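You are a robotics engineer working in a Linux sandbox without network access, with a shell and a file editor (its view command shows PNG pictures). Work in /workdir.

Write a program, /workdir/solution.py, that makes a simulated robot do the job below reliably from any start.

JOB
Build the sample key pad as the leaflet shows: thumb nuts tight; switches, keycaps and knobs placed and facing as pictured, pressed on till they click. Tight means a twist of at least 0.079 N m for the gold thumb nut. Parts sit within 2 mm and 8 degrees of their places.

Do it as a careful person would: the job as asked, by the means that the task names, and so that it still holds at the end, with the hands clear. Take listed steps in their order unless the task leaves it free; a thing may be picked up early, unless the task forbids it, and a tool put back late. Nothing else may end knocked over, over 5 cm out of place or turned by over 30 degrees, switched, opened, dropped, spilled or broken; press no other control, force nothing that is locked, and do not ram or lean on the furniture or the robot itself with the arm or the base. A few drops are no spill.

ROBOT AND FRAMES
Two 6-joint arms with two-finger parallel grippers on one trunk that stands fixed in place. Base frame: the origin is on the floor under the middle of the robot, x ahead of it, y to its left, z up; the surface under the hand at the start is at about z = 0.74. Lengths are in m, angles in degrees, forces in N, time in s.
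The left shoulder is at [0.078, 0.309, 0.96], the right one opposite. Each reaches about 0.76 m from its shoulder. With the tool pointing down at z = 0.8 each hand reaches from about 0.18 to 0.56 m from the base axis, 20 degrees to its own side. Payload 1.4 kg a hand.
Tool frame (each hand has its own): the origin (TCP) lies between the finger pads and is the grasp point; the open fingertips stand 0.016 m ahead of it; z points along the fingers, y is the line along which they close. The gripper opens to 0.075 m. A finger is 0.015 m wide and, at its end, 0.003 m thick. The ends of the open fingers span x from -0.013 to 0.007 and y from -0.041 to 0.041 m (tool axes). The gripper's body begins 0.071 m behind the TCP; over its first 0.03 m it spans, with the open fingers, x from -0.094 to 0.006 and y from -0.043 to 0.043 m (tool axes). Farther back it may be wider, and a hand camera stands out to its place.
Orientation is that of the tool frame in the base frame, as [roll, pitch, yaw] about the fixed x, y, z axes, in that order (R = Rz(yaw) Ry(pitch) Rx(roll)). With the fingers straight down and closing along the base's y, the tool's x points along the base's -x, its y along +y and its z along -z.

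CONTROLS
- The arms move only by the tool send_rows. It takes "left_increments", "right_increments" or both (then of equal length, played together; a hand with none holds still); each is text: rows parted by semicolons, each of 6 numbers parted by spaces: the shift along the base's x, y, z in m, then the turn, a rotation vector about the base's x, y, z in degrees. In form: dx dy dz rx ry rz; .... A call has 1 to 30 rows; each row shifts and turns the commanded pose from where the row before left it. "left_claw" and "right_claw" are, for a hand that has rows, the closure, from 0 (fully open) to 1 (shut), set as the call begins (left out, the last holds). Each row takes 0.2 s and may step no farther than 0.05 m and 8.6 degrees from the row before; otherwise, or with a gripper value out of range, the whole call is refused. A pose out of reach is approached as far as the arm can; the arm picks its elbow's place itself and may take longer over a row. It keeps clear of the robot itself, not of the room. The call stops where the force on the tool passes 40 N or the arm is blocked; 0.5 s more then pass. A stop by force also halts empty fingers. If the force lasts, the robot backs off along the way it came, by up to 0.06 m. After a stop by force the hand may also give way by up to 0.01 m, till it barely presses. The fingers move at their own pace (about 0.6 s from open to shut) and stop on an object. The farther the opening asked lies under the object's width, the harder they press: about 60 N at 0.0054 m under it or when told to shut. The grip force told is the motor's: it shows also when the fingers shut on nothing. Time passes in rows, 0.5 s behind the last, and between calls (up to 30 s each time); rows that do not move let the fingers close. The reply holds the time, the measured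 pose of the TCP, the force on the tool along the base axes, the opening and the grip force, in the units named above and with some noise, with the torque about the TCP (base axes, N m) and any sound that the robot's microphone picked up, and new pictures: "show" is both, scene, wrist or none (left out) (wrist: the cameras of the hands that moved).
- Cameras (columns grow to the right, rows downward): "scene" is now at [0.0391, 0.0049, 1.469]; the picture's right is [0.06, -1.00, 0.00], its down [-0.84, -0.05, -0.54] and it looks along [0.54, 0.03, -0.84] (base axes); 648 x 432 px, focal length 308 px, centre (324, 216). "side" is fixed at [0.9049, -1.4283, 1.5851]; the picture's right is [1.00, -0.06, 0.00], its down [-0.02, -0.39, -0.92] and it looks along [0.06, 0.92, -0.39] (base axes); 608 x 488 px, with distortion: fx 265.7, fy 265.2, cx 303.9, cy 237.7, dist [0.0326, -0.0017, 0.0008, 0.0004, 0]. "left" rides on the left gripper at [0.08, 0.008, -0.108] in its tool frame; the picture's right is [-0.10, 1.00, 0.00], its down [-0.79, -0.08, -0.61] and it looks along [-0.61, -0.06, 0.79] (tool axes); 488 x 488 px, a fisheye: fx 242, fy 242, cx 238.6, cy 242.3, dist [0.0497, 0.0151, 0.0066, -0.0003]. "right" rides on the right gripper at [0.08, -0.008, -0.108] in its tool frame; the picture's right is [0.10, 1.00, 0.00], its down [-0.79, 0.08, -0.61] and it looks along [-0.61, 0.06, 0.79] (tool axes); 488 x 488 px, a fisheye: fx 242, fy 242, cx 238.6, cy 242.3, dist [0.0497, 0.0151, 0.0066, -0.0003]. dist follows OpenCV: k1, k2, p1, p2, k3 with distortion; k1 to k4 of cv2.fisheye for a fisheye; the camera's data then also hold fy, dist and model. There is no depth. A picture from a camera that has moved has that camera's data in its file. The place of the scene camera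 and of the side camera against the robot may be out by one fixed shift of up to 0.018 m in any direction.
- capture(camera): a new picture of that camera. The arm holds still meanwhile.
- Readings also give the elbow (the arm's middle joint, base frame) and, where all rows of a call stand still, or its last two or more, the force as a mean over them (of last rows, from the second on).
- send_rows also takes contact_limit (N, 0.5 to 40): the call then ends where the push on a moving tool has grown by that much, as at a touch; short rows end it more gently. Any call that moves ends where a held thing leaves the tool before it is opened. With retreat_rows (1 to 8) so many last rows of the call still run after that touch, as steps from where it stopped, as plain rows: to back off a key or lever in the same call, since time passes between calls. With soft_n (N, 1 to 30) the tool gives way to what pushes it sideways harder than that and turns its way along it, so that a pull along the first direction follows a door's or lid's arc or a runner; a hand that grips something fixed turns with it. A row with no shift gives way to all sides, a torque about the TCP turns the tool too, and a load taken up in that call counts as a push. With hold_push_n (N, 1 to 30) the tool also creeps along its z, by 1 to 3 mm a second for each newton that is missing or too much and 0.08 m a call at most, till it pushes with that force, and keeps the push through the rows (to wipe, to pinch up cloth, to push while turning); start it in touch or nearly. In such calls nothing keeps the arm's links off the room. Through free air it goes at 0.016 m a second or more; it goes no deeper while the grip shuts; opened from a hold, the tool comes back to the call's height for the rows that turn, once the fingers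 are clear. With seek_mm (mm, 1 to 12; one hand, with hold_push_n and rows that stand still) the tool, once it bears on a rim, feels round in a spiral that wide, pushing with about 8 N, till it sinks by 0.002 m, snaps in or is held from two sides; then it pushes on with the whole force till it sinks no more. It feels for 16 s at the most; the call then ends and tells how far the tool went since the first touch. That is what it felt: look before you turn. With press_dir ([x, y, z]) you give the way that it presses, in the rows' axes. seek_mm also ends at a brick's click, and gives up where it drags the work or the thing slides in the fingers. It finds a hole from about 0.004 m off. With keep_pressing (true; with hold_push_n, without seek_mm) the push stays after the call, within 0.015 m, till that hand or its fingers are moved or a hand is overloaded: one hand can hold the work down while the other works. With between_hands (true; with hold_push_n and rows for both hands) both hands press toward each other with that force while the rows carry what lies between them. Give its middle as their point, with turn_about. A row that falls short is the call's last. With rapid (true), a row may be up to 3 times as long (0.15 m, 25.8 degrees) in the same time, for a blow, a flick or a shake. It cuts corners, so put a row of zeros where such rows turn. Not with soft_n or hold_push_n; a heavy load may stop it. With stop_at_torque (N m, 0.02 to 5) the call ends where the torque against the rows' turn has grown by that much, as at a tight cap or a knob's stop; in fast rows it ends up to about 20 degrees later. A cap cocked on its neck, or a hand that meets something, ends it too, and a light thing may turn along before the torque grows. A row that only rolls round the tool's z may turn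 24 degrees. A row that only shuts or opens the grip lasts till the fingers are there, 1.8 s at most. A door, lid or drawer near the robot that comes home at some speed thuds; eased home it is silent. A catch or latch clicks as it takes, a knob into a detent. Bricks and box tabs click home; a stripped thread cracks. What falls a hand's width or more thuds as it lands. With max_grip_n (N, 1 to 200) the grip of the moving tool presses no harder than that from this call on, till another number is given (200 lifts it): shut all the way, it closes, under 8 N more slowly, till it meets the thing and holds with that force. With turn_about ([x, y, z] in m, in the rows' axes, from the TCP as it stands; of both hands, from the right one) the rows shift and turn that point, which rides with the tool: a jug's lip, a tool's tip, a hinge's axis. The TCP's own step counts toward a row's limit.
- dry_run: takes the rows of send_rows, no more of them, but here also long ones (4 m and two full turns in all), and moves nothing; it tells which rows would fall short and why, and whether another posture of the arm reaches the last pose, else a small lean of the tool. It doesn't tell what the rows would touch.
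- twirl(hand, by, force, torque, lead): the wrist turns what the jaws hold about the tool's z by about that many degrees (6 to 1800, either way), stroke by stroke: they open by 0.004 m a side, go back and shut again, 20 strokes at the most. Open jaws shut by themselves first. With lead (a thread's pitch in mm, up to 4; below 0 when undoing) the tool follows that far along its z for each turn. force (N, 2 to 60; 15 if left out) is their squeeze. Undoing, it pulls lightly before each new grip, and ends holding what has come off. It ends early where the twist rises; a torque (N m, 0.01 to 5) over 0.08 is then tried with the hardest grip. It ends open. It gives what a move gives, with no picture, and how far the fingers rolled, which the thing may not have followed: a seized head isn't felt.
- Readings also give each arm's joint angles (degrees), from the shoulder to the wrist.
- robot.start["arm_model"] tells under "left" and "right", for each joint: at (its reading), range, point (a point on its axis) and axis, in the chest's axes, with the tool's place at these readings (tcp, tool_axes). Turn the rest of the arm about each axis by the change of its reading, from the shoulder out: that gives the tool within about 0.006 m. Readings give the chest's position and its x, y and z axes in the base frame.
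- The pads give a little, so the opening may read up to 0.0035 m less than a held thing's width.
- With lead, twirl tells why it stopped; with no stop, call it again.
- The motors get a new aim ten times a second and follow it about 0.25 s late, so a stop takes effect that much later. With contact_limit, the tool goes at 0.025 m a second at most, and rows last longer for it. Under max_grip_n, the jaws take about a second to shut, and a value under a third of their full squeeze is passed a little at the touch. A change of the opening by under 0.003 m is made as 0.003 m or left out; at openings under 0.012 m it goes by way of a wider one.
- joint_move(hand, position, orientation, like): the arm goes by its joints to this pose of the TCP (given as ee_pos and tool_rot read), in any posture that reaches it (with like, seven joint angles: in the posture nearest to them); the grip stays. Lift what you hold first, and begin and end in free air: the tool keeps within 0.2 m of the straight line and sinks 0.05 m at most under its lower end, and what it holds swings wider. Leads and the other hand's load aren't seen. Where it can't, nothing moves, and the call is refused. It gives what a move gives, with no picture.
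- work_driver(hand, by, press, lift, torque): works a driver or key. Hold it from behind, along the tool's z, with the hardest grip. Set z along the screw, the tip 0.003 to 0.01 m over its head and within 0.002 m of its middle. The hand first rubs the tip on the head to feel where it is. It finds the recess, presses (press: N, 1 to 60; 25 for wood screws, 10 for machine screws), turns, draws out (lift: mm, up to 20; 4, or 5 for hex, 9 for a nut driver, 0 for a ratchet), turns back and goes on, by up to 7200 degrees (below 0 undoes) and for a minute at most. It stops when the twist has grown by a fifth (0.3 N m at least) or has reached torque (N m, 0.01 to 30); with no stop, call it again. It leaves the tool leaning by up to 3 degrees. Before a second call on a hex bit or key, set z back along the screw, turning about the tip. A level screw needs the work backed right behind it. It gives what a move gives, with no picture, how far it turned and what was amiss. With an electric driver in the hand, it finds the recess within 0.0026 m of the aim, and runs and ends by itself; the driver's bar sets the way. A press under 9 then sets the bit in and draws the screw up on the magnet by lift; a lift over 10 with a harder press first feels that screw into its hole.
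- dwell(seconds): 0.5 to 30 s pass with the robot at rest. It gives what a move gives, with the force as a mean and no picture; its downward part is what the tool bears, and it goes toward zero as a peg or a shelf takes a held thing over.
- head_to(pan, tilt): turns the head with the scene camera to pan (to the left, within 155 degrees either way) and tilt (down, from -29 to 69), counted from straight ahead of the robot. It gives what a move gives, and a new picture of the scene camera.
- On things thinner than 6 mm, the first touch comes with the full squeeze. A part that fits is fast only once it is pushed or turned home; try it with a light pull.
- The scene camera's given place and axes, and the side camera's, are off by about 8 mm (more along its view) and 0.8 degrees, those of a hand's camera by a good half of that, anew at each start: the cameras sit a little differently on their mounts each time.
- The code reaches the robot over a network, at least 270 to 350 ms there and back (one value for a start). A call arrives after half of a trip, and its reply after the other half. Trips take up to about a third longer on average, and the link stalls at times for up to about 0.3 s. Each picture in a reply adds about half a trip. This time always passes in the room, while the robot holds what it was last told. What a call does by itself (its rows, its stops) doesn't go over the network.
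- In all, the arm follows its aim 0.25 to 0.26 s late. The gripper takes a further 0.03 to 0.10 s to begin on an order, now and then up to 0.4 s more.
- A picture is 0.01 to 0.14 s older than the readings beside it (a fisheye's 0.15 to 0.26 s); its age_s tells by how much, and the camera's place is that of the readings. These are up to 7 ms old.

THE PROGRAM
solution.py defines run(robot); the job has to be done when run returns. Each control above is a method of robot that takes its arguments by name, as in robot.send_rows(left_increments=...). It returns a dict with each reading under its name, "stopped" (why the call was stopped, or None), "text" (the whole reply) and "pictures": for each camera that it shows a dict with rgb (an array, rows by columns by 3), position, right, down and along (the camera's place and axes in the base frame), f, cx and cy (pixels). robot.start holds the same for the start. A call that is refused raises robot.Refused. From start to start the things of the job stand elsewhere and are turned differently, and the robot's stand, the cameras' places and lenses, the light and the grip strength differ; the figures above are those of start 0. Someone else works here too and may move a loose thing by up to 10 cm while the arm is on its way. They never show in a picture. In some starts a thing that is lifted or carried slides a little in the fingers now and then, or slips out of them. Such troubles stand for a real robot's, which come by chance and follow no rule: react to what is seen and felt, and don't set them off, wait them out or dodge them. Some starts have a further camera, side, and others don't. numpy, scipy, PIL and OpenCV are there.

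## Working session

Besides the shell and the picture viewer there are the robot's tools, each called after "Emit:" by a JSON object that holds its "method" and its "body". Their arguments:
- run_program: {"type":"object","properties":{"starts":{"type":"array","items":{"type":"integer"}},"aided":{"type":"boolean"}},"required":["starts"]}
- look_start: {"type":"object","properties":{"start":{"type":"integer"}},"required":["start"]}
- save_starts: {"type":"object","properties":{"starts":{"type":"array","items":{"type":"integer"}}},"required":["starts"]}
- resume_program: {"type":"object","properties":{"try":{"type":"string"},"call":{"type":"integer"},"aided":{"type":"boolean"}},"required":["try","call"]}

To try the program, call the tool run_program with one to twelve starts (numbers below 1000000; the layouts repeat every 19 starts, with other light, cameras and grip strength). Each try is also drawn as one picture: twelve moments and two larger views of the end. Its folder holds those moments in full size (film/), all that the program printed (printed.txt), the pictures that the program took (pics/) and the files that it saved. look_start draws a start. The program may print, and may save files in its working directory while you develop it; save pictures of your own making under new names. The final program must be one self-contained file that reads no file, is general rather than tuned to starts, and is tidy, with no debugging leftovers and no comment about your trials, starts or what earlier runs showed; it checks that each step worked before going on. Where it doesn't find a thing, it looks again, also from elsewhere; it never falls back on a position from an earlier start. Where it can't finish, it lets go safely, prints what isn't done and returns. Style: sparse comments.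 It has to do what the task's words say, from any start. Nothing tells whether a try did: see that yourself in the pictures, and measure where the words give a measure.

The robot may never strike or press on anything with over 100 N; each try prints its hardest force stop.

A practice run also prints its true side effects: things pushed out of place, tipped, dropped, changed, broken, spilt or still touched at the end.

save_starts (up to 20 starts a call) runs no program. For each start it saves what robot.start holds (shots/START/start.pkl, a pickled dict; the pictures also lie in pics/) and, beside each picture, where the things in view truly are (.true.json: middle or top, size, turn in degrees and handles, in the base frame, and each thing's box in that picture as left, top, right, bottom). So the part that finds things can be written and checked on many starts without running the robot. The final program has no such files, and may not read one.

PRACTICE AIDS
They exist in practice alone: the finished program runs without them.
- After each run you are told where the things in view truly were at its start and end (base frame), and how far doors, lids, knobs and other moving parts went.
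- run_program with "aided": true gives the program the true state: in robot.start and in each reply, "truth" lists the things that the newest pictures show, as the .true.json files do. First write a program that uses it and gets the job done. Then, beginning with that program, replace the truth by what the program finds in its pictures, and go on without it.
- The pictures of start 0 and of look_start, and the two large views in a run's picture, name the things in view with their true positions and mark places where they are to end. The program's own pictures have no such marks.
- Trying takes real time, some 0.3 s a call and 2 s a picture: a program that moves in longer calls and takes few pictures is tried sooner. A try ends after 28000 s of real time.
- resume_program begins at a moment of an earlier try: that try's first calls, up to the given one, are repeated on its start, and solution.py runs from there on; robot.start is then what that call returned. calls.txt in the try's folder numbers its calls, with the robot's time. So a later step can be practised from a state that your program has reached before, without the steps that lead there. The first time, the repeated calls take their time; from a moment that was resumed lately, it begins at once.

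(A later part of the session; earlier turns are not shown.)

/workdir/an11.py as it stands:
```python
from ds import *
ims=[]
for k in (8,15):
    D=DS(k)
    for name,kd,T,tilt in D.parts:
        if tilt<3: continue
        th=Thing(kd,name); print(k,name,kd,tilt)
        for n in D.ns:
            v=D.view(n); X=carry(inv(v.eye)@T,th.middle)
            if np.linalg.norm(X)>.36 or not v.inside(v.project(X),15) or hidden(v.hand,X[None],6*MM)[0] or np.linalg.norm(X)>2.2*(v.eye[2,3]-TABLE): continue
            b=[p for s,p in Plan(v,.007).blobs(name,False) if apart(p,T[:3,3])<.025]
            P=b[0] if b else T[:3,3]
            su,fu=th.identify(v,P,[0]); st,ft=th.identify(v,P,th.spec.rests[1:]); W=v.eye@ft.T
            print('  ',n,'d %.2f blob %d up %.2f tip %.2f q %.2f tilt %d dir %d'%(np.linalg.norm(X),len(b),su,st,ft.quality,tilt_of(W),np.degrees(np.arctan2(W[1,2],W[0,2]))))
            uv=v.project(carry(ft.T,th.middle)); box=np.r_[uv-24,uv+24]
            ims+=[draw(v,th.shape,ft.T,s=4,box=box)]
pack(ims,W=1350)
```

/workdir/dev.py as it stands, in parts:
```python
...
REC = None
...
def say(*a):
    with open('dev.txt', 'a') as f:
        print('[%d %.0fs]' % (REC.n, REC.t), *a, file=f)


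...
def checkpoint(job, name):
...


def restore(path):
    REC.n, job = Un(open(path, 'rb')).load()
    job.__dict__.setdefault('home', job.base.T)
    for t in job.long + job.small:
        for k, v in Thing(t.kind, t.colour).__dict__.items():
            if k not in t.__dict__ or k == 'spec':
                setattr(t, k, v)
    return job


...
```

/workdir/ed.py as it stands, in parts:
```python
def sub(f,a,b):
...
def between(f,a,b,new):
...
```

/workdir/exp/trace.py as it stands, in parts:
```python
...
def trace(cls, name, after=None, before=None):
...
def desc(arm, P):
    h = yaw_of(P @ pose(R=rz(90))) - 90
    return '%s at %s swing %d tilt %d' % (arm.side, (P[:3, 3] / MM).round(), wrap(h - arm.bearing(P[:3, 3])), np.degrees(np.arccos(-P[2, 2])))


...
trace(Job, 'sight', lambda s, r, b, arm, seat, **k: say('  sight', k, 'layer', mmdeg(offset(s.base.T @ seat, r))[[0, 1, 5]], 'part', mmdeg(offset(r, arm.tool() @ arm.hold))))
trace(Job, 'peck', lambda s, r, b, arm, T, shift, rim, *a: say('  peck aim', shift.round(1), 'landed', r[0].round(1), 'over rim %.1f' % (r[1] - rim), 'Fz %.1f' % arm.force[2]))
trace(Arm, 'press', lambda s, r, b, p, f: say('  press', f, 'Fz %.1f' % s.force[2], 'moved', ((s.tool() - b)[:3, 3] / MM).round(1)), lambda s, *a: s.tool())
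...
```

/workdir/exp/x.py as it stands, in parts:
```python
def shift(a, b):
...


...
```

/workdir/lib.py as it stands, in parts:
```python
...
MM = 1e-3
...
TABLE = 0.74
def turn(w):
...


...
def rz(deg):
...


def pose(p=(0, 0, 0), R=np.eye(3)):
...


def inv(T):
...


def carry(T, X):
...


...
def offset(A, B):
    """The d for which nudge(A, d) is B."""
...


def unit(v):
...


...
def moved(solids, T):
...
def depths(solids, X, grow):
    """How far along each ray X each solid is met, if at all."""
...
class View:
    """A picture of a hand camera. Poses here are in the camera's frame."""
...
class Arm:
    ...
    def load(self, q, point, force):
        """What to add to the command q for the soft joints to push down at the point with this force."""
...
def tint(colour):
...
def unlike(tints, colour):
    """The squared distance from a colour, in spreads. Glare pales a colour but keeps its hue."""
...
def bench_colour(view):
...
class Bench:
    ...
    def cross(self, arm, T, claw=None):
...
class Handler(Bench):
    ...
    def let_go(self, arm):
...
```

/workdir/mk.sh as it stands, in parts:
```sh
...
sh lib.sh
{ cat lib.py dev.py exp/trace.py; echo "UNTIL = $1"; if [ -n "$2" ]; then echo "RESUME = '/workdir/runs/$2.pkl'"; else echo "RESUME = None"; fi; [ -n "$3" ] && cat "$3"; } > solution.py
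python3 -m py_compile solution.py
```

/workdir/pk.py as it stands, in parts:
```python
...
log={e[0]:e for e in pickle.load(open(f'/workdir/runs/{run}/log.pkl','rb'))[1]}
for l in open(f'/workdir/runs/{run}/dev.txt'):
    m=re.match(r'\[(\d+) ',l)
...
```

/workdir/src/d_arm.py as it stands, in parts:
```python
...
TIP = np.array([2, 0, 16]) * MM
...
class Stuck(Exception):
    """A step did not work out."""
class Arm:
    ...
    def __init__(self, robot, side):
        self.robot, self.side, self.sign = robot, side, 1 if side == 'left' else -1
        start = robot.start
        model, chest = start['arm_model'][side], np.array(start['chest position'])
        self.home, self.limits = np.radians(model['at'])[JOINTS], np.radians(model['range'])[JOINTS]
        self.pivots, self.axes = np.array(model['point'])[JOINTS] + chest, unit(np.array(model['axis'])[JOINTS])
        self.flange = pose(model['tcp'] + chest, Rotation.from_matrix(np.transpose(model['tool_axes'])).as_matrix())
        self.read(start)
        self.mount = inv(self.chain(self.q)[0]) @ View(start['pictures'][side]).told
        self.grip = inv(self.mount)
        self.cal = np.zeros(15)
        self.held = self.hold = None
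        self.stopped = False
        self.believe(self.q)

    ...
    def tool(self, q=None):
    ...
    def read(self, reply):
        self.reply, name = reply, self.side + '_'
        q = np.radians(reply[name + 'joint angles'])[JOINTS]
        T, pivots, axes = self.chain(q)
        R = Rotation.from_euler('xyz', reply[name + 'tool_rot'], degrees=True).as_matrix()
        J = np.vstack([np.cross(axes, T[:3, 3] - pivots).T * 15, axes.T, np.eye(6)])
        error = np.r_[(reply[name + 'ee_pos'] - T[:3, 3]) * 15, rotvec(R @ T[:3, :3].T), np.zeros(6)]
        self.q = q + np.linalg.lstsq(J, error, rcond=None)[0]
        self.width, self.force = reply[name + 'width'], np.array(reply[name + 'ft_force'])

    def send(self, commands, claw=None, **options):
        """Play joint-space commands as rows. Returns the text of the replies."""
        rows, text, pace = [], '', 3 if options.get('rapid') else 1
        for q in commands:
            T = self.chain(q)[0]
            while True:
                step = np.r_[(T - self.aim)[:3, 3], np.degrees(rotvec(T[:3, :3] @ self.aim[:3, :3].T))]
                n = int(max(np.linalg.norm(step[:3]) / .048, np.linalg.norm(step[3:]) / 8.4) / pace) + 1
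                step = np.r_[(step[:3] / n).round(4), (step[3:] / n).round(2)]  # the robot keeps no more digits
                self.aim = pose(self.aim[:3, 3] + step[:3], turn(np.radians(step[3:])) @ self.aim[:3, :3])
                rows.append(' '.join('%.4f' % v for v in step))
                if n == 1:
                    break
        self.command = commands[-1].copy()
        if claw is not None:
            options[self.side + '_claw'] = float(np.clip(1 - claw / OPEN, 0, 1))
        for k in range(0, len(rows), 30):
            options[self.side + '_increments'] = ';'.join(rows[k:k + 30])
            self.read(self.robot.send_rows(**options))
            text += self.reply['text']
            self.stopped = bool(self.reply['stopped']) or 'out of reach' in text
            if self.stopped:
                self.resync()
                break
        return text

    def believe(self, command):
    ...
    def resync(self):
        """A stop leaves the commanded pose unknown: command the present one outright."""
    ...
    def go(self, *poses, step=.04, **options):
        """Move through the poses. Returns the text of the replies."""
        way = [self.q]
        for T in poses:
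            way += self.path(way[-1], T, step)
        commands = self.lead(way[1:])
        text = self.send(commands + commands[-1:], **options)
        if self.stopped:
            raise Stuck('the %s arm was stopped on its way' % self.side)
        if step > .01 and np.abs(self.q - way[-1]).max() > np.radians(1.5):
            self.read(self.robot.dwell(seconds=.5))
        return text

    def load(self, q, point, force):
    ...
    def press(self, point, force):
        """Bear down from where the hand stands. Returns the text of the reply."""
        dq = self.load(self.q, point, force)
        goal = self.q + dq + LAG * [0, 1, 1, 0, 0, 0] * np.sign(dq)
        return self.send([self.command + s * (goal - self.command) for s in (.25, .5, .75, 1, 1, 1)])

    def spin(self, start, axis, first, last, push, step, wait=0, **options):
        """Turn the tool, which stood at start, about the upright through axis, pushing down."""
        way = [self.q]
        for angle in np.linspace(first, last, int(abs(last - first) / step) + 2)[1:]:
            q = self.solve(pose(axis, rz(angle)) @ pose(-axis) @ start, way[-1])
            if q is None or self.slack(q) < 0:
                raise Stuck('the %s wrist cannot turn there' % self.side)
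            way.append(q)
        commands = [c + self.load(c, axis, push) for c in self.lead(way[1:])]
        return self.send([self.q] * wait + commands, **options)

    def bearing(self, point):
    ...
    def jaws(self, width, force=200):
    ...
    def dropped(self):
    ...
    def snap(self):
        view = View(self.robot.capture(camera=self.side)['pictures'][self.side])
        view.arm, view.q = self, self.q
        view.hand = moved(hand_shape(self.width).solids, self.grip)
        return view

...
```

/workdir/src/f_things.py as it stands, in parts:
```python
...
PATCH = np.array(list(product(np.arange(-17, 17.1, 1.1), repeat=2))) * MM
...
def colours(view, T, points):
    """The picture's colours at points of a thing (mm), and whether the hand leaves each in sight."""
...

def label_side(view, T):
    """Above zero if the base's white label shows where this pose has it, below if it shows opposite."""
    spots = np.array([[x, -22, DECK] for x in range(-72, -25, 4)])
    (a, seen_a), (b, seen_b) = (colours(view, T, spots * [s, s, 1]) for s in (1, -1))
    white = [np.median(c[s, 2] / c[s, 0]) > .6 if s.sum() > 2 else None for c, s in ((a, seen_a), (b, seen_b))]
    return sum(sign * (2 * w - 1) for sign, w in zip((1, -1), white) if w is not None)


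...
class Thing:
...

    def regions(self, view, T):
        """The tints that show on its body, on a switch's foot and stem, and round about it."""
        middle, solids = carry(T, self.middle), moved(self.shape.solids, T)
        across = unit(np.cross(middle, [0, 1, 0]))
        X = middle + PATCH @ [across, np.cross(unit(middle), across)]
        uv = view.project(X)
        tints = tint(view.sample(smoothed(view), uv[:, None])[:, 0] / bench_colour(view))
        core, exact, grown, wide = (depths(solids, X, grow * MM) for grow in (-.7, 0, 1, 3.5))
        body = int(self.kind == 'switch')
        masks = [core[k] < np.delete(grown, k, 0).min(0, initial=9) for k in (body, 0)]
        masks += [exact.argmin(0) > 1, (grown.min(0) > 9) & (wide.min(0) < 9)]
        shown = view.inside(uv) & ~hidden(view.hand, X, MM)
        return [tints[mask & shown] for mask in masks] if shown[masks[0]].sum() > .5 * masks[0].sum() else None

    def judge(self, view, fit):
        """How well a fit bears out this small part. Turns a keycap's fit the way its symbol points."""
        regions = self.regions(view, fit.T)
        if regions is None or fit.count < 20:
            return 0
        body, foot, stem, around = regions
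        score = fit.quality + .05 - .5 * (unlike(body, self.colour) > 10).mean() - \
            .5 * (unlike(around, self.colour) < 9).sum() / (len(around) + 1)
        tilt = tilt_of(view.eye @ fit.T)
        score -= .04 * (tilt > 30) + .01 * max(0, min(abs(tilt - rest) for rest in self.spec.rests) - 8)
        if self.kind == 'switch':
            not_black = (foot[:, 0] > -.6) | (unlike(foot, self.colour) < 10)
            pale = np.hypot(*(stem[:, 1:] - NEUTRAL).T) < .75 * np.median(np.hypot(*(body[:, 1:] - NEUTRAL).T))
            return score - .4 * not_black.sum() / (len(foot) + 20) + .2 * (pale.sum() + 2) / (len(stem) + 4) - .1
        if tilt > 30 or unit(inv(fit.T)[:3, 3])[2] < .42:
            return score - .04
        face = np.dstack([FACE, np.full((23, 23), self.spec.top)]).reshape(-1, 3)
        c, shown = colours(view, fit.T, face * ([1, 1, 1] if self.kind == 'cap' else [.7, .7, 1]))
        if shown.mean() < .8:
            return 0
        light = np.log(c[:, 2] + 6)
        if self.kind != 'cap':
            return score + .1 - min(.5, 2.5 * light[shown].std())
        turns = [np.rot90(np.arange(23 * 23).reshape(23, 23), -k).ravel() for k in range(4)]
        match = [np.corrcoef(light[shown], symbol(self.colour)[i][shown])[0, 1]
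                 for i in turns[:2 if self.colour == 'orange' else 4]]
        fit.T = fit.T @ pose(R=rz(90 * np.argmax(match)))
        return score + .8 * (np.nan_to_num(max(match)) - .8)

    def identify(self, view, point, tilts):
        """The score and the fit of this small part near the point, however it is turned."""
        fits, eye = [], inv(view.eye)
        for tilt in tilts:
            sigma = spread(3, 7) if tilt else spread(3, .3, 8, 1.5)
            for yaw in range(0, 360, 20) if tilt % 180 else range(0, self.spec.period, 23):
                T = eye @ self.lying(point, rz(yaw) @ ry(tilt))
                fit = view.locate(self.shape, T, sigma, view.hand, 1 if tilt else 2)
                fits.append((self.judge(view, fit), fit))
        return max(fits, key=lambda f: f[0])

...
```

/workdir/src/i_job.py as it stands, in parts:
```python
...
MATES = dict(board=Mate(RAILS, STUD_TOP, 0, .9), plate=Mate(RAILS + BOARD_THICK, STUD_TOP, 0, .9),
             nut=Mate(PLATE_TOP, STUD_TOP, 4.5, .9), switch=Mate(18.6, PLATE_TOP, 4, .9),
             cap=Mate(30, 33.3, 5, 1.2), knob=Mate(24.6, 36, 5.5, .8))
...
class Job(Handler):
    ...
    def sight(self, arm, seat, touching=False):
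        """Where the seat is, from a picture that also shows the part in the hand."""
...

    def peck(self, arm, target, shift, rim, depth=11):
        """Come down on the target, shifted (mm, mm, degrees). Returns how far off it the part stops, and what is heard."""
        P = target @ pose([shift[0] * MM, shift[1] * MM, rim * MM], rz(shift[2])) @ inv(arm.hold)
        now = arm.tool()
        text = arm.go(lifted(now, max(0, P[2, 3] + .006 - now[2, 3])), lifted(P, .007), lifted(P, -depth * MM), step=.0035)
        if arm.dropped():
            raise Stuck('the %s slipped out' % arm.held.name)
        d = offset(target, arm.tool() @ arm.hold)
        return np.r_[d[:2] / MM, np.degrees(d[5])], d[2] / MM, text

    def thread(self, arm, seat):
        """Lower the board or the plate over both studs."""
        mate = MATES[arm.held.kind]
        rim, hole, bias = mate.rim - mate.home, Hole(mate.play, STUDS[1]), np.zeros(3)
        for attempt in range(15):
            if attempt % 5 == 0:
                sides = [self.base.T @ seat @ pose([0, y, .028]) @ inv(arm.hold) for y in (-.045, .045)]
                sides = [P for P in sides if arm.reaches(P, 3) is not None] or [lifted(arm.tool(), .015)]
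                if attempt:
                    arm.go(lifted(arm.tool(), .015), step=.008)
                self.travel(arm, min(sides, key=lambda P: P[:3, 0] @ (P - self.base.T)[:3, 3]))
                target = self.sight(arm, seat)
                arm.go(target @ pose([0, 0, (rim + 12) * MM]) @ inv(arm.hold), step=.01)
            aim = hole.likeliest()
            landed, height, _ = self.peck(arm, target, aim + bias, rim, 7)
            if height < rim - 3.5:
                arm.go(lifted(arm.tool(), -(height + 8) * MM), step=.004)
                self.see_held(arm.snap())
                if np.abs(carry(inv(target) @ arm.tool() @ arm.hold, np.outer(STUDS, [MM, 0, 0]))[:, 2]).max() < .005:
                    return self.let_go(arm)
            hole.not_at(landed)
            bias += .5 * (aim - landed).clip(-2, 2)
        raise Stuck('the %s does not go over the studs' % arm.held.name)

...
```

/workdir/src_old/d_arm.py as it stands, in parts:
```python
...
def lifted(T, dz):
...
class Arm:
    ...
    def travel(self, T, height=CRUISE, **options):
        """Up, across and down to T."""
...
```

```bash
cd /workdir; sed -i "s/^for l in open/key='none'\nfor l in open/" pk.py; python3 pk.py 039_start41 0 900 | cut -c1-110 | grep -v "press 1[08]" | sed -n '18,125p'
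```

```text
181 === STEP nut gold 85  
208  sight {} layer [-0.1 -0.6 0.5] part [0.6 2.2 19.3 0.5 0.6 0.9]  
209  peck aim [2.2 -3.9 0. ] ld [3.5 -3.6 -0.1] h -1.0 Fz 4.5  TRUE 0 3 7 yaw 296 tilt 1
210  sight T layer [0.2 -0.6 0.8] part [1.3 -3. 7.4 -0.1 0.2 -0.6]  
211  peck aim [-0. -0. 0.] ld [0.1 1.8 0. ] h -0.1 Fz 6.5  TRUE -4 1 7 yaw 297 tilt 1
212  peck aim [-0.1 -1.1 0. ] ld [-0.4 -2. 0.1] h -0.2 Fz 6.2  TRUE -1 3 7 yaw 297 tilt 1
213  peck aim [0.1 -0.1 0. ] ld [-0.2 0.7 -0.1] h -0.3 Fz 4.3  TRUE -2 1 7 yaw 297 tilt 1
214  peck aim [0.5 -0.7 0. ] ld [1.2 0.4 -0.1] h -0.2 Fz 5.6  TRUE -3 2 7 yaw 297 tilt 1
215  peck aim [-0.7 -1.1 0. ] ld [0.3 -0.3 -0.1] h -0.1 Fz 5.1  TRUE -2 2 7 yaw 297 tilt 1
216  peck aim [-1.6 -1.1 0. ] ld [-1.8 -2.5 0. ] h 0.2 Fz 5.9  TRUE 0 3 7 yaw 297 tilt 1
217  peck aim [2.2 -3.9 0. ] ld [2.4 -4.7 -0.4] h -0.0 Fz 5.9  TRUE -1 6 7 yaw 296 tilt 1
218  sight T layer [-0. -0.4 0.4] part [3.2 -4.6 7.4 -0.3 0.8 -0. ]  
219  peck aim [-1.1 -0.1 0. ] ld [-1.1 0.3 0. ] h -2.6 Fz 4.3  TRUE -0 0 5 yaw 294 tilt 1
258 === STEP switch red -58.0  
311  sight {} layer [-0.2 -0. -0.1] part [0.3 2.1 17.3 -0.3 -0.2 3.1]  
312  peck aim [0. -4. 0.] ld [-1.1 -2.1 0.1] h -3.7 Fz 4.9  TRUE 0 -0 1 yaw 90 tilt 1
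313  sight T layer [0.4 0.4 0. ] part [-0.6 -0.8 2.7 0.1 1. -0.3]  
314  peck aim [-0. -0. 0.] ld [-0.3 0.6 0.2] h -1.5 Fz 7.2  TRUE 0 -0 1 yaw 90 tilt 1
316  >> send_rows heard: snap  
320 === STEP switch brown -38.95  
346  sight {} layer [-0.1 -0.1 -0.1] part [-0.4 -0.5 19.8 -0.2 -0.4 3.5]  
347  peck aim [4. 0. 0.] ld [4.3 0.7 -0.2] h -2.0 Fz 6.0  TRUE -1 3 4 yaw 359 tilt 1
348  sight T layer [-0.4 -0.1 -0.3] part [4.3 0.5 3.6 -0.5 0.2 0.5]  
349  peck aim [-0. -0. 0.] ld [0. 0.4 0.1] h -0.5 Fz 6.3  TRUE -2 0 4 yaw 359 tilt 1
350  peck aim [-0.1 -0.6 0. ] ld [0.1 -1.5 0. ] h -1.5 Fz 4.9  TRUE -1 1 3 yaw 359 tilt 1
353  press 24 Fz 24.9 moved [-0.6 -0.4 -1.2]  TRUE 1 -0 1 yaw 359 tilt 1
354  press 29 Fz 29.4 moved [-1.7 1.2 -2.2]  TRUE 1 -0 1 yaw 359 tilt 1
355  press 33 Fz 31.5 moved [-1.6 1.5 -4.2]  TRUE 1 -0 1 yaw 359 tilt 1
357  press 37 Fz 2.0 moved [5.1 -1.2 11.7]  TRUE -0 -0 1 yaw 358 tilt 1
358  peck aim [-0.2 0.4 0. ] ld [0.5 -0.6 0. ] h -3.2 Fz 5.4  TRUE -0 -0 1 yaw 359 tilt 1
361  press 24 Fz 24.9 moved [-1.1 -0.5 -1.5]  TRUE -0 -0 1 yaw 359 tilt 1
362  press 29 Fz 29.7 moved [-1.7 1.2 -2.1]  TRUE -0 -0 1 yaw 359 tilt 1
363  press 33 Fz 31.7 moved [-1.8 0.6 -3.5]  TRUE -0 -0 1 yaw 359 tilt 1
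365  press 37 Fz 0.7 moved [6. -0.3 11.2]  TRUE -0 -0 2 yaw 358 tilt 1
366  peck aim [-1.1 0.8 0. ] ld [-0.1 -0.5 0.2] h -3.3 Fz 5.0  TRUE -0 -0 1 yaw 359 tilt 1
369  press 24 Fz 24.6 moved [-0.7 -0.3 -1.3]  TRUE -0 -0 1 yaw 359 tilt 1
370  press 29 Fz 28.6 moved [-2.3 1.1 -2.4]  TRUE -0 -0 1 yaw 359 tilt 0
371  press 33 Fz 33.7 moved [-2. 0.3 -3.7]  TRUE -0 -0 1 yaw 359 tilt 0
372  press 37 Fz 37.7 moved [-0.3 0.1 -1. ]  TRUE -0 -0 1 yaw 359 tilt 0
373  peck aim [-1.4 1.6 0. ] ld [0.4 1.4 0. ] h -0.6 Fz 6.0  TRUE -2 0 4 yaw 359 tilt 1
374  peck aim [-2.5 0.5 0. ] ld [-0.8 -2.2 -0.1] h -2.8 Fz 5.0  TRUE -0 -0 1 yaw 359 tilt 1
377  press 24 Fz 23.7 moved [-0.7 -1. -1. ]  TRUE -0 -0 1 yaw 358 tilt 1
378  press 29 Fz 29.5 moved [-1.9 1.3 -2.1]  TRUE -0 -0 1 yaw 358 tilt 1
379  press 33 Fz 32.1 moved [-1.4 1.4 -4.1]  TRUE -0 -0 1 yaw 358 tilt 1
380  press 37 Fz 38.5 moved [-0.7 -0.7 -1. ]  TRUE -0 -0 1 yaw 358 tilt 1
381  peck aim [4. 0. 0.] ld [3.9 0.6 0. ] h -0.5 Fz 8.3  TRUE -2 3 4 yaw 358 tilt 1
382  sight T layer [-0.3 -0.1 -0.2] part [3.7 -0. 3.7 -0.2 0.3 0.3]  
383  peck aim [-2.7 1.8 0. ] ld [-3.7 1.4 0. ] h 0.1 Fz 5.9  TRUE -4 -3 5 yaw 358 tilt 2
384  peck aim [-1.7 1.3 0. ] ld [-1.2 1. -0.1] h -0.4 Fz 5.9  TRUE -2 -2 4 yaw 358 tilt 1
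385  peck aim [1.2 0.5 0. ] ld [1. -0.1 -0. ] h -1.3 Fz 5.9  TRUE -1 0 3 yaw 358 tilt 2
386  peck aim [-1.6 0.2 0. ] ld [-2.7 -0.3 -0.1] h 0.0 Fz 6.0  TRUE -3 -2 5 yaw 358 tilt 2
387  peck aim [2.4 0.5 0. ] ld [3.2 -1.1 0.1] h -0.4 Fz 5.8  TRUE -1 2 4 yaw 358 tilt 1
388  peck aim [-1.3 0.8 0. ] ld [-2. 1.1 0.1] h -0.5 Fz 6.0  TRUE -4 -2 4 yaw 358 tilt 2
389  peck aim [4. 0. 0.] ld [3.8 0.2 -0.2] h -0.4 Fz 8.4  TRUE -2 3 4 yaw 358 tilt 2
390  sight T layer [-0.4 -0.1 -0.1] part [3.5 -0. 3.7 0.3 0.1 -0.7]  
391  peck aim [1.8 0.9 0. ] ld [0.3 1.4 0.3] h -0.5 Fz 6.0  TRUE -3 0 4 yaw 359 tilt 1
392  peck aim [-0.4 -0.8 0. ] ld [-0.7 -2.4 -0. ] h -2.8 Fz 5.8  TRUE -1 1 2 yaw 359 tilt 1
395  press 24 Fz 25.1 moved [-0.9 -0.2 -1.4]  TRUE -1 1 1 yaw 359 tilt 1
396  press 29 Fz 28.6 moved [-1.9 0.9 -1.7]  TRUE -1 1 1 yaw 359 tilt 1
397  press 33 Fz 32.3 moved [-1.7 1.1 -4.6]  TRUE -1 1 1 yaw 359 tilt 1
399  press 37 Fz 1.9 moved [5.8 -0.4 11.3]  TRUE -0 -0 2 yaw 358 tilt 1
400  peck aim [2.5 0.7 0. ] ld [4. -0.2 -0.1] h -0.3 Fz 5.8  TRUE -1 4 4 yaw 359 tilt 1
401  peck aim [-1.6 0.4 0. ] ld [-0.9 0.2 0.3] h -0.2 Fz 6.6  TRUE -2 0 4 yaw 359 tilt 2
402  peck aim [1.1 0.4 0. ] ld [-1.1 1.7 -0.1] h -0.5 Fz 7.2  TRUE -2 -1 4 yaw 359 tilt 1
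403  peck aim [2.4 -0.5 0. ] ld [2.1 -0.8 -0.1] h -0.2 Fz 5.9  TRUE 0 3 4 yaw 359 tilt 1
403  STUCK the brown switch does not go in  
417 === STEP switch brown -38.95  
431  sight {} layer [-0.1 0. 0.1] part [-2.7 -0.4 18.5 0.1 -0.6 3.6]  
432  peck aim [0. -4. 0.] ld [0.1 -3.5 -0. ] h -0.7 Fz 6.7  TRUE 0 4 4 yaw 359 tilt 1
433  sight T layer [-0. 0.1 -0. ] part [-0.5 -3.3 4. 0.1 0.3 0.2]  
434  peck aim [-0. -0. 0.] ld [0.9 1.5 0. ] h 0.2 Fz 7.1  TRUE -2 -1 4 yaw 359 tilt 1
435  peck aim [-0.6 -0.9 0. ] ld [-0. -0.6 -0.2] h -3.1 Fz 6.3  TRUE 0 1 1 yaw 359 tilt 1
438  press 24 Fz 24.5 moved [-0.3 -0.3 -1. ]  TRUE 0 1 0 yaw 359 tilt 1
439  >> send_rows heard: snap  
439  press 29 Fz 29.1 moved [-2.1 1.6 -2.8]  TRUE 0 1 0 yaw 359 tilt 0
443 === STEP switch blue -19.9  
469  sight {} layer [0.2 -0.1 -0.1] part [1. -0.5 18.5 -0.2 0.7 3.4]  
470  peck aim [0. 4. 0.] ld [-0.3 4.4 0.1] h -0.4 Fz 6.8  TRUE 1 3 4 yaw 359 tilt 1
471  sight T layer [0.1 -0.1 -0.1] part [1.4 3.5 4.1 -0.2 -0.1 -0.5]  
472  peck aim [-0. -0. 0.] ld [-1.7 -2. 0. ] h 0.1 Fz 6.2  TRUE -3 -1 4 yaw 0 tilt 1
473  peck aim [0.8 1. 0. ] ld [2.7 2.7 -0.1] h -0.4 Fz 6.9  TRUE 1 3 4 yaw 0 tilt 1
474  peck aim [-0.2 -0. 0. ] ld [-1.4 -1.1 0.2] h -0.1 Fz 5.7  TRUE -2 -1 4 yaw 0 tilt 1
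475  peck aim [0.7 0.6 0. ] ld [0.9 1.1 -0.1] h -0.5 Fz 6.6  TRUE 1 1 4 yaw 0 tilt 1
476  peck aim [0.2 -0.1 0. ] ld [0.6 0.1 -0.1] h -1.2 Fz 5.4  TRUE -0 0 3 yaw 0 tilt 1
477  peck aim [-0.5 -0.2 0. ] ld [-0.1 0.2 -0. ] h -3.4 Fz 5.0  TRUE -0 0 1 yaw 0 tilt 1
479  >> send_rows heard: snap  
483 === STEP switch yellow -0.8499999999999943  
494  sight {} layer [0.4 0.2 -0.2] part [-3.6 -2.8 15.2 0.3 1.2 2.6]  
495  peck aim [0. -4. 0.] ld [-0.9 -5.8 -0.2] h -0.5 Fz 6.0  TRUE -1 4 4 yaw 90 tilt 1
496  sight T layer [-0.1 -0.1 -0.1] part [0.5 -4.3 4.1 0.1 -0.4 0.4]  
497  peck aim [-0. -0. 0.] ld [-2. -1.1 -0.3] h 0.0 Fz 7.4  TRUE 4 2 4 yaw 89 tilt 1
498  peck aim [1.1 0.5 0. ] ld [1.2 -1.3 -0.3] h -0.1 Fz 7.0  TRUE 0 3 4 yaw 89 tilt 1
499  peck aim [0.3 1.3 0. ] ld [-1.7 0.7 -0.1] h 0.2 Fz 7.5  TRUE 3 0 4 yaw 89 tilt 1
500  peck aim [1.3 1. 0. ] ld [2.9 -2.2 -0.2] h 0.0 Fz 6.0  TRUE -2 4 4 yaw 89 tilt 2
501  peck aim [0.3 2. 0. ] ld [-0.3 -0.5 -0.2] h -0.2 Fz 6.3  TRUE 2 2 4 yaw 89 tilt 1
502  peck aim [0.9 2.8 0. ] ld [0.8 0.4 -0.2] h -0.2 Fz 5.6  TRUE 1 1 4 yaw 89 tilt 2
503  peck aim [0. -4. 0.] ld [0.8 -7. -0.3] h -0.2 Fz 5.9  TRUE -1 7 4 yaw 89 tilt 2
504  sight T layer [0. -0. -0.3] part [0.5 -7.2 4. -0.2 0.2 -0.6]  
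505  peck aim [0.3 2.8 0. ] ld [0.4 1.2 -0.5] h -3.1 Fz 6.0  TRUE -0 -0 1 yaw 89 tilt 2
508  >> send_rows heard: snap  
508  press 24 Fz 25.7 moved [-0.4 0.2 -2.3]  TRUE -0 -0 0 yaw 89 tilt 0
512 === STEP cap white -58.0  
524  sight {} layer [-0.1 0. 0.3] part [-0. -3.1 17.2 -0.3 1.7 3.1]  
525  peck aim [0. 5. 0.] ld [-0.3 3.6 -0. ] h -1.2 Fz 7.5  TRUE 1 3 4 yaw 0 tilt 2
526  sight T layer [0.2 -0.3 -0.3] part [0.8 3.3 3.2 -0. 0.2 0.5]  
527  peck aim [-0. -0. 0.] ld [0.1 -0.4 -0.3] h -2.6 Fz 5.2  TRUE 0 1 1 yaw 359 tilt 2
529  >> send_rows heard: snap  
533 === STEP cap green -38.95  
```

```bash
cd /workdir; python3 pk.py 039_start48 0 560 | cut -c1-110 | sed -n '/STEP switch red/,$p' | head -60; grep -n "checkpoint" runs/039_start48/dev.txt; python3 - <<'EOF'
import pickle
L=pickle.load(open('/workdir/runs/039_start48/log.pkl','rb'))[1]
for e in L:
    if 'snap' in e[3].get('text','') : print(e[0],e[1]); 
print(L[300][3]['text']); print([e[3]['text'] for e in L if e[1]=='capture'][5]); print([t for t in L[300][3]['truth'] if 'red' in t['name']])
EOF
```

```text
269 === STEP switch red -58.0  
305  sight {} layer [0.1 0. 0. ] part [-1.1 1. 16.8 -0.2 -0.4 1.2]  
306  peck aim [0. -4. 0.] ld [1.2 -3.7 -0.1] h -0.8 Fz 5.7  TRUE -1 5 4 yaw 359 tilt 1
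307  sight T layer [0.1 0. 0. ] part [0.8 -4.2 4. 0.3 0.6 -0.1]  
308  peck aim [-0. -0. 0.] ld [0.7 -0.4 -0.2] h -0.5 Fz 6.6  TRUE -2 2 4 yaw 359 tilt 1
309  peck aim [-0.7 0.3 0. ] ld [-0.9 -1.5 -0.2] h -0.1 Fz 6.3  TRUE -1 4 4 yaw 359 tilt 0
310  peck aim [-0.3 1.3 0. ] ld [0.6 0.4 -0.2] h -0.2 Fz 5.7  TRUE -2 2 4 yaw 359 tilt 0
311  peck aim [-1.2 1.2 0. ] ld [-1. -0.5 -0.2] h -0.1 Fz 6.3  TRUE -1 2 4 yaw 359 tilt 0
312  peck aim [-0.6 2.2 0. ] ld [0.8 2.7 -0. ] h -0.4 Fz 6.1  TRUE -2 -1 4 yaw 359 tilt 0
313  peck aim [-1.3 1. 0. ] ld [-0.1 0.7 -0.2] h -3.2 Fz 5.5  TRUE -1 -0 1 yaw 359 tilt 0
314  press 10 Fz 11.1 moved [-0.7 -0.2 -1.4]  TRUE -1 -0 1 yaw 359 tilt 0
315  press 18 Fz 17.7 moved [-0.4 0.3 -1.7]  TRUE -1 -0 1 yaw 359 tilt 1
316  press 24 Fz 24.6 moved [-1.2 1.2 -1.9]  TRUE -1 -0 1 yaw 359 tilt 1
317  press 29 Fz 29.6 moved [-1.4 0.5 -2.5]  TRUE -1 -0 1 yaw 359 tilt 1
319  press 33 Fz 1.8 moved [3. -1.9 8.4]  TRUE -1 -0 1 yaw 359 tilt 1
320  peck aim [0. -4. 0.] ld [0.5 -4.3 0.1] h 0.1 Fz 6.9  TRUE 0 4 4 yaw 359 tilt 0
321  sight T layer [0. 0. 0.] part [0.2 -3.9 4.1 0.1 0.1 0.2]  
322  peck aim [0.3 -0.4 0. ] ld [-1.8 -1.6 0. ] h -0.0 Fz 5.6  TRUE 0 4 4 yaw 359 tilt 0
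323  peck aim [1.3 0.1 0. ] ld [2.3 0.3 -0.1] h -0.2 Fz 5.3  TRUE -4 1 4 yaw 359 tilt 1
324  peck aim [-1.4 0.8 0. ] ld [-2.8 -1.3 0.1] h -0.2 Fz 6.3  TRUE 1 4 4 yaw 359 tilt 0
325  peck aim [-0.4 1.7 0. ] ld [0.7 1.5 -0.2] h -0.2 Fz 7.1  TRUE -3 1 4 yaw 359 tilt 0
326  peck aim [0.4 -0.4 0. ] ld [0.3 -2.2 0.1] h -0.3 Fz 5.8  TRUE -1 3 4 yaw 359 tilt 1
327  peck aim [-1.2 1.7 0. ] ld [-1.6 2.1 0. ] h -3.4 Fz 4.1  TRUE 0 -0 1 yaw 359 tilt 0
328  press 10 Fz 11.1 moved [-1.5 -0.5 -1.2]  TRUE 0 -0 1 yaw 359 tilt 0
329  press 18 Fz 18.8 moved [-0.2 0. -1.5]  TRUE 0 -0 1 yaw 359 tilt 0
330  press 24 Fz 24.8 moved [-0.9 -0.1 -1.3]  TRUE 0 -0 1 yaw 359 tilt 0
331  press 29 Fz 29.8 moved [-1.7 1.5 -2.4]  TRUE 0 -0 1 yaw 359 tilt 1
333  press 33 Fz 0.5 moved [3.7 -1.6 7.9]  TRUE -1 -0 1 yaw 359 tilt 1
334  peck aim [0. -4. 0.] ld [2.4 -3.9 0. ] h -0.2 Fz 6.7  TRUE -3 4 4 yaw 359 tilt 0
335  sight T layer [0. 0. 0.] part [2.6 -3.8 4.1 0.3 -0.1 -0.3]  
336  peck aim [-0.8 0.7 0. ] ld [-0.7 2.4 0. ] h -3.0 Fz 5.8  TRUE -1 -0 1 yaw 359 tilt 0
337  press 10 Fz 10.5 moved [-1.7 -0.2 -1.3]  TRUE -1 -0 1 yaw 359 tilt 0
338  press 18 Fz 19.2 moved [-0.9 -0.3 -1.6]  TRUE -1 -0 1 yaw 359 tilt 0
339  press 24 Fz 24.9 moved [-1.4 1.4 -2.2]  TRUE -1 -0 1 yaw 359 tilt 0
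340  press 29 Fz 29.9 moved [-0.6 0.5 -2.4]  TRUE -1 -0 1 yaw 359 tilt 0
342  press 33 Fz 1.4 moved [3.3 -1.7 8.4]  TRUE -1 -0 1 yaw 359 tilt 0
343  peck aim [0.9 -1.3 0. ] ld [1.8 -1.5 0. ] h -0.2 Fz 5.7  TRUE -2 3 4 yaw 0 tilt 1
344  peck aim [-1.5 -0. 0. ] ld [-2. 0.8 -0.1] h -0.2 Fz 5.7  TRUE 0 2 4 yaw 359 tilt 1
345  peck aim [-0. -0.9 0. ] ld [1.1 -0.4 0.2] h -0.9 Fz 5.8  TRUE -1 1 3 yaw 0 tilt 1
346  peck aim [-1.2 -0.6 0. ] ld [-1.9 -0.6 0. ] h -0.2 Fz 7.1  TRUE 1 2 4 yaw 359 tilt 1
347  peck aim [-0.3 -0.4 0. ] ld [0.6 0. -0.1] h -0.9 Fz 5.5  TRUE -1 1 3 yaw 359 tilt 1
347  STUCK the red switch does not go in  
357 === STEP switch red -58.0  
369  sight {} layer [0.1 0. 0. ] part [-3.4 -0.1 12.2 -0.2 0.3 0.2]  
370  peck aim [0. -4. 0.] ld [1.4 -4.6 -0. ] h -0.7 Fz 5.4  TRUE -1 5 4 yaw 0 tilt 1
371  sight T layer [0.1 -0. 0. ] part [0.5 -4.5 4. 0.1 0.2 0.5]  
372  peck aim [-0. -0. 0.] ld [0.2 -1.2 -0.1] h -0.4 Fz 6.4  TRUE -2 3 4 yaw 359 tilt 0
373  peck aim [-0.1 0.8 0. ] ld [-0.3 1.5 0. ] h -1.5 Fz 4.2  TRUE -1 1 3 yaw 359 tilt 1
374  press 10 Fz 9.2 moved [-1.1 0.5 -3.8]  TRUE -1 -0 1 yaw 359 tilt 1
375  press 18 Fz 18.5 moved [-0.6 -0.2 -1.4]  TRUE 0 -0 1 yaw 359 tilt 1
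376  press 24 Fz 24.8 moved [-0.5 0.4 -1.2]  TRUE 0 -0 1 yaw 359 tilt 1
377  press 29 Fz 29.4 moved [-2. 1.3 -3.5]  TRUE 0 -0 1 yaw 359 tilt 1
379  press 33 Fz 0.3 moved [3.1 -2. 10. ]  TRUE 0 -0 2 yaw 359 tilt 1
380  peck aim [0. -0.1 0. ] ld [1.2 0.1 0. ] h -0.3 Fz 5.9  TRUE -2 2 4 yaw 0 tilt 0
381  peck aim [-1.2 -0.2 0. ] ld [-2.8 -2.2 -0. ] h -0.5 Fz 6.7  TRUE 1 4 4 yaw 0 tilt 1
382  peck aim [-0.2 0.8 0. ] ld [-0.7 -0.3 -0. ] h -0.4 Fz 6.0  TRUE -1 2 4 yaw 0 tilt 0
383  peck aim [0.4 1.2 0. ] ld [-0. 1.1 0.1] h -1.2 Fz 4.9  TRUE -1 1 4 yaw 0 tilt 0
384  peck aim [0. -4. 0.] ld [-2.1 -5.6 -0.1] h -0.3 Fz 6.1  TRUE 2 6 4 yaw 0 tilt 1
385  sight T layer [0.1 0. 0. ] part [-2.2 -5.8 3.9 -0.3 1.1 0.1]  
386  peck aim [-0.2 0.2 0. ] ld [1.8 0.1 -0.1] h -0.2 Fz 6.9  TRUE -3 2 4 yaw 359 tilt 1
2:[43 82s] checkpoint 00
13:[58 163s] checkpoint 01
32:[110 269s] checkpoint 02
78:[169 417s] checkpoint 03
113:[216 565s] checkpoint 04
153:[269 735s] checkpoint 05
534:[694 1741s] checkpoint 06
625:[792 1979s] checkpoint 07
677:[855 2126s] checkpoint 08
744:[924 2292s] checkpoint 09
774:[957 2365s] checkpoint 10
690 send_rows
788 send_rows
851 send_rows
920 send_rows
953 send_rows
time_s: 806.3
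left_ee_pos: [0.4567, 0.0387, 0.762]
left_tool_rot: [-179.6, 1.4, -171.3]
left_ft_force: [1.1, 0.2, -0.4]
left_ft_torque: [0.04, 0.0, -0.03]
left_width: 0.0144
left_grip_force: 50.7
left_joint angles: [30.2, 65.3, 0.0, 53.9, 59.5, 90.6, 38.9]
left_elbow: [0.2839, 0.1692, 1.0699]
right_ee_pos: [0.2743, -0.4209, 0.9679]
right_tool_rot: [-179.3, 4.2, 158.8]
right_ft_force: [-0.1, -1.0, -0.2]
right_ft_torque: [-0.06, -0.04, -0.02]
right_width: 0.0274
right_grip_force: 0.0
right_joint angles: [-28.1, 0.0, 0.0, 106.8, 69.0, 90.2, -6.8]
right_elbow: [0.0778, -0.309, 1.224]
left joints allow a turn about the tool's z of: [160.0, -80.0]
chest position: [0.0001, -0.0, 0.96]
chest axes: [[1.0, 0.0, 0.0], [0.0, 1.0, 0.0], [0.0, 0.0, 1.0]]
head pan, tilt: [11.2, 59.3]
taken
[{'name': 'red key switch', 'centre': [0.455, 0.042, 0.749], 'size': [0.016, 0.016, 0.015], 'yaw': -177.0, 'tilt': 0, 'foot_top_z': [0.741, 0.756]}]
```

```bash
cd /workdir; cat > e.py <<'EOF'
from ed import *
# sounds
sub('src/d_arm.py',"        self.stopped = False\n        self.believe","        self.believe")
sub('src/d_arm.py',"        self.read(start)\n","        self.stopped = self.clicked = False\n        self.read(start)\n")
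sub('src/d_arm.py',"""        self.width, self.force = reply[name + 'width'], np.array(reply[name + 'ft_force'])
""","""        self.width, self.force = reply[name + 'width'], np.array(reply[name + 'ft_force'])
        self.listen(reply)

    def listen(self, reply):
        \"\"\"A push fit snaps as it goes home and pops as it comes off.\"\"\"
        text = reply.get('text', '')
        if 'snap' in text or 'pop' in text:
            self.clicked = text.rfind('snap') > text.rfind('pop')
""")
sub('src/d_arm.py',"""        view = View(self.robot.capture(camera=self.side)['pictures'][self.side])
""","""        reply = self.robot.capture(camera=self.side)
        self.listen(reply)
        view = View(reply['pictures'][self.side])
""")
sub('src/d_arm.py','''"""Play joint-space commands as rows. Returns the text of the replies."""
        rows, text, pace = [], '', 3''','''"""Play joint-space commands as rows."""
        rows, pace = [], 3''')
sub('src/d_arm.py',"""            text += self.reply['text']
            self.stopped = bool(self.reply['stopped']) or 'out of reach' in text
            if self.stopped:
                self.resync()
                break
        return text
""","""            self.stopped = bool(self.reply['stopped']) or 'out of reach' in self.reply['text']
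            if self.stopped:
                return self.resync()
""")
sub('src/d_arm.py','''        """Move through the poses. Returns the text of the replies."""\n''','')
sub('src/d_arm.py',"text = self.send(commands + commands[-1:], **options)","self.send(commands + commands[-1:], **options)")
sub('src/d_arm.py',"""seconds=.5))
        return text
""","""seconds=.5))
""")
sub('src/d_arm.py','"""Bear down from where the hand stands. Returns the text of the reply."""','"""Bear down from where the hand stands."""')
sub('src/d_arm.py',"return self.send([self.command + s","self.send([self.command + s")
sub('src/d_arm.py',"return self.send([self.q] * wait","self.send([self.q] * wait")
# tipped identification: centre on the whole silhouette
between('src/f_things.py','    def regions(','    def judge(','''    def regions(self, view, T):
        """The tints that show on its body, on a switch's foot and stem, and round about it."""
        X, tints, shown = patch(view, carry(T, self.middle))
        solids = moved(self.shape.solids, T)
        core, exact, grown, wide = (depths(solids, X, grow * MM) for grow in (-.7, 0, 1, 3.5))
        body = int(self.kind == 'switch')
        masks = [core[k] < np.delete(grown, k, 0).min(0, initial=9) for k in (body, 0)]
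        masks += [exact.argmin(0) > 1, (grown.min(0) > 9) & (wide.min(0) < 9)]
        return [tints[mask & shown] for mask in masks] if shown[masks[0]].sum() > .5 * masks[0].sum() else None

    def centred(self, view, point):
        """The place on the bench under the middle of what shows near the point in its colour, or black."""
        eye = view.eye
        for _ in range(2):
            X, tints, shown = patch(view, carry(inv(eye), point + self.middle))
            own = (unlike(tints, self.colour) < 10) | (tints[:, 0] < -.7) & (self.kind == 'switch')
            own &= shown & (np.hypot(*PATCH.T) < .014)
            if own.any():
                ray = eye[:3, :3] @ X[own].mean(0)
                point = eye[:3, 3] + ray * (TABLE + self.middle[2] - eye[2, 3]) / ray[2] - self.middle
        return point

''')
sub('src/f_things.py','def label_side','''def patch(view, middle):
    """A grid of points across the line of sight about this one, their tints, and whether each is in sight."""
    across = unit(np.cross(middle, [0, 1, 0]))
    X = middle + PATCH @ [across, np.cross(unit(middle), across)]
    c, shown = colours(view, np.eye(4), X / MM)
    return X, tint(c / bench_colour(view)), shown


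def label_side''')
sub('src/f_things.py',"""        fits, eye = [], inv(view.eye)
""","""        fits, eye = [], inv(view.eye)
        point = self.centred(view, point) if any(tilts) else point
""")
sub('src/f_things.py',"""            return score - .04
""","""            return score - .04 - .15 * (tilt > 150)
""")
between('src/i_job.py','    def peck(','    def thread(','''    def peck(self, arm, target, shift, rim, depth=11, roll=2.5):
        """Come down on the target, shifted (mm, mm, degrees). Returns how far off it the part stops, and how high."""
        T = target @ pose([shift[0] * MM, shift[1] * MM, rim * MM], rz(shift[2]))
        P, now = T @ inv(arm.hold), arm.tool()
        # Rolling in from one side brings the sideways joints to rest alike each time.
        run_up = pose(T[:3, 3], turn(rz(arm.bearing(T[:3, 3]))[:, 0] * np.radians(roll))) @ pose(-T[:3, 3]) @ P
        arm.go(lifted(now, max(0, P[2, 3] + .006 - now[2, 3])), lifted(run_up, .009), lifted(P, .004),
               lifted(P, -depth * MM), step=.0035)
        if arm.dropped() and not arm.clicked:
            raise Stuck('the %s slipped out' % arm.held.name)
        d = offset(target, arm.tool() @ arm.hold)
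        return np.r_[d[:2] / MM, np.degrees(d[5])], d[2] / MM

''')
sub('src/i_job.py',"landed, height, _ = self.peck","landed, height = self.peck")
sub('exp/trace.py',"np.degrees(np.arccos(-P[2, 2]))","np.degrees(np.arccos(np.clip(-P[2, 2], -1, 1)))")
sub('exp/trace.py',"lambda s, r, b, arm, T, shift, rim, *a: say('  peck","lambda s, r, b, arm, T, shift, rim, *a, **k: say('  peck")
sub('dev.py',"    for t in job.long + job.small:","    for a in job.arms:\n        a.__dict__.setdefault('clicked', False)\n    for t in job.long + job.small:")
EOF
python3 e.py; cat > exp/x1.py <<'EOF'


def tr(key='red key'):
    T = {t['name']: t for t in REC.truth}
    t = [t for t in REC.truth if key in t['name']]
    return [(x['centre'], x['yaw'], x['tilt'], x['foot_top_z']) for x in t]


def press_on(self, arm, seat):
    mate = MATES['switch']; rim = mate.rim - mate.home
    self.travel(arm, self.base.T @ seat @ pose([0, 0, (rim + 14) * MM]) @ inv(arm.hold))
    target = self.sight(arm, seat)
    across = np.r_[(inv(seat)[:3, :3] @ [0, 5, 0])[:2], 0]
    self.peck(arm, target, across, rim)
    target = self.sight(arm, seat, touching=True)
    rng = np.random.default_rng(1)
    for roll in (0, 2, 4):
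        E = []
        for k in range(9):
            aim = across + np.r_[rng.uniform(-1.2, 1.2, 2), 0]
            ld, h = self.peck(arm, target, aim, rim, roll=roll)
            t2 = self.sight(arm, seat, touching=True)
            E.append(np.r_[(ld - aim)[:2], offset(t2, arm.tool() @ arm.hold)[:2] / MM - aim[:2]])
        say('ROLL', roll, 'mean', np.mean(E, 0), 'std', np.std(E, 0))
    bias = np.zeros(3)
    for k in range(12):
        ld, h = self.peck(arm, target, bias, rim)
        if h < rim - 2:
            break
        target = self.sight(arm, seat, touching=True)
        bias[:2] -= .5 * offset(target, arm.tool() @ arm.hold)[:2] / MM
    else:
        raise KeyboardInterrupt
    checkpoint(self, 'in')
    arm.press((arm.tool() @ arm.hold)[:3, 3], 10)
    arm.snap()
    thing = arm.held
    P = arm.tool()
    top = (P @ arm.hold @ pose([0, 0, .0147]))[:3, 3]
    self.let_go(arm)
    arm.snap(); say('released', tr())
    arm.jaws(0)
    P = pose(top - P[:3, :3] @ TIP, P[:3, :3])
    arm.go(lifted(P, .008), lifted(P, -.008), step=.0035)
    arm.snap(); say('on top', tr(), (carry(arm.tool(), TIP) - top) / MM)
    for f in (10, 18, 24, 29, 33):
        arm.press(top, f)
        arm.snap(); say('   ', tr(), arm.clicked)
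        if arm.clicked or arm.stopped:
            break
    raise KeyboardInterrupt


Job.press_on = press_on
EOF
sh mk.sh 99 039_start48/ck_05 exp/x1.py; python3 an11.py | head -11
```

```text
8 yellow switch 145
   9 d 0.32 blob 0 up 0.11 tip 0.71 q 0.76 tilt 156 dir 165
   11 d 0.28 blob 1 up 0.28 tip 0.55 q 0.71 tilt 141 dir 165
   13 d 0.33 blob 1 up 0.40 tip 0.80 q 0.76 tilt 141 dir 175
   36 d 0.28 blob 0 up -0.08 tip 0.38 q 0.46 tilt 98 dir 176
   38 d 0.25 blob 1 up 0.00 tip 0.54 q 0.54 tilt 96 dir -179
   40 d 0.28 blob 1 up 0.29 tip 0.74 q 0.74 tilt 144 dir -167
   52 d 0.19 blob 0 up -0.14 tip 0.57 q 0.58 tilt 134 dir 176
   54 d 0.20 blob 1 up 0.23 tip 0.64 q 0.63 tilt 136 dir 179
   56 d 0.18 blob 1 up 0.17 tip 0.44 q 0.55 tilt 141 dir -175
   61 d 0.24 blob 1 up 0.21 tip 0.65 q 0.64 tilt 144 dir 174
```

Emit:
{"method": "resume_program", "body": {"try": "039_start48", "call": 269, "aided": true}}

```text
start 48: the program ran to its end; ended at 957 s after 109 calls; force stops 0; side effects: wkey plate is still touched; wkey red is still touched; picture: runs/040_start48/film.png
truly, at the start (base frame, m): key pad base middle [0.562, 0.149, 0.755], turned 52.0 degrees; key pad board middle [0.389, 0.433, 0.753], turned 103.0 degrees; switch plate middle [0.501, 0.375, 0.754], turned -97.0 degrees; gold thumb nut middle [0.312, 0.065, 0.747], turned 51.0 degrees; plain silver knob middle [0.429, 0.125, 0.748], turned 80.0 degrees; gold thumb nut middle [0.443, 0.219, 0.747], turned 11.0 degrees; plain silver knob middle [0.501, -0.102, 0.748], turned 78.0 degrees; red key switch middle [0.625, -0.009, 0.748], turned -154.0 degrees; brown key switch middle [0.496, -0.171, 0.748], turned -72.0 degrees; blue key switch middle [0.59, -0.008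, 0.748], turned -82.0 degrees; yellow key switch middle [0.429, 0.17, 0.748], turned 53.0 degrees; white back keycap middle [0.56, 0.027, 0.745], turned -98.0 degrees; green play keycap middle [0.308, -0.062, 0.745], turned -168.0 degrees; orange pause keycap middle [0.448, -0.217, 0.745], turned -64.0 degrees; grey skip keycap middle [0.517, -0.018, 0.745], turned 70.0 degrees; corroded grey battery middle [0.56, -0.41, 0.766], turned -90.0 degrees
truly, at the end (base frame, m): key pad base middle [0.357, -0.003, 0.755], turned 90.0 degrees; key pad board middle [0.357, -0.003, 0.766], turned 90.0 degrees; switch plate middle [0.357, -0.004, 0.76], turned 90.0 degrees; gold thumb nut middle [0.357, -0.088, 0.77], turned 5.0 degrees; gold thumb nut middle [0.357, 0.082, 0.77], turned 61.0 degrees; plain silver knob middle [0.501, -0.102, 0.748], turned 78.0 degrees; red key switch middle [0.357, -0.062, 0.768], turned 89.0 degrees; brown key switch middle [0.496, -0.171, 0.748], turned -72.0 degrees; blue key switch middle [0.59, -0.008, 0.748], turned -82.0 degrees; yellow key switch middle [0.429, 0.17, 0.748], turned 53.0 degrees; white back keycap middle [0.56, 0.027, 0.745], turned -98.0 degrees; green play keycap middle [0.308, -0.062, 0.745], turned -168.0 degrees; orange pause keycap middle [0.448, -0.217, 0.745], turned -64.0 degrees; grey skip keycap middle [0.517, -0.018, 0.745], turned 70.0 degrees; battery cover middle [0.445, -0.615, 0.82], turned -90.0 degrees; red thumb nut middle [0.445, -0.672, 0.842], turned -90.0 degrees
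calls 378 pictures 51 sim 956.0 real 335
```

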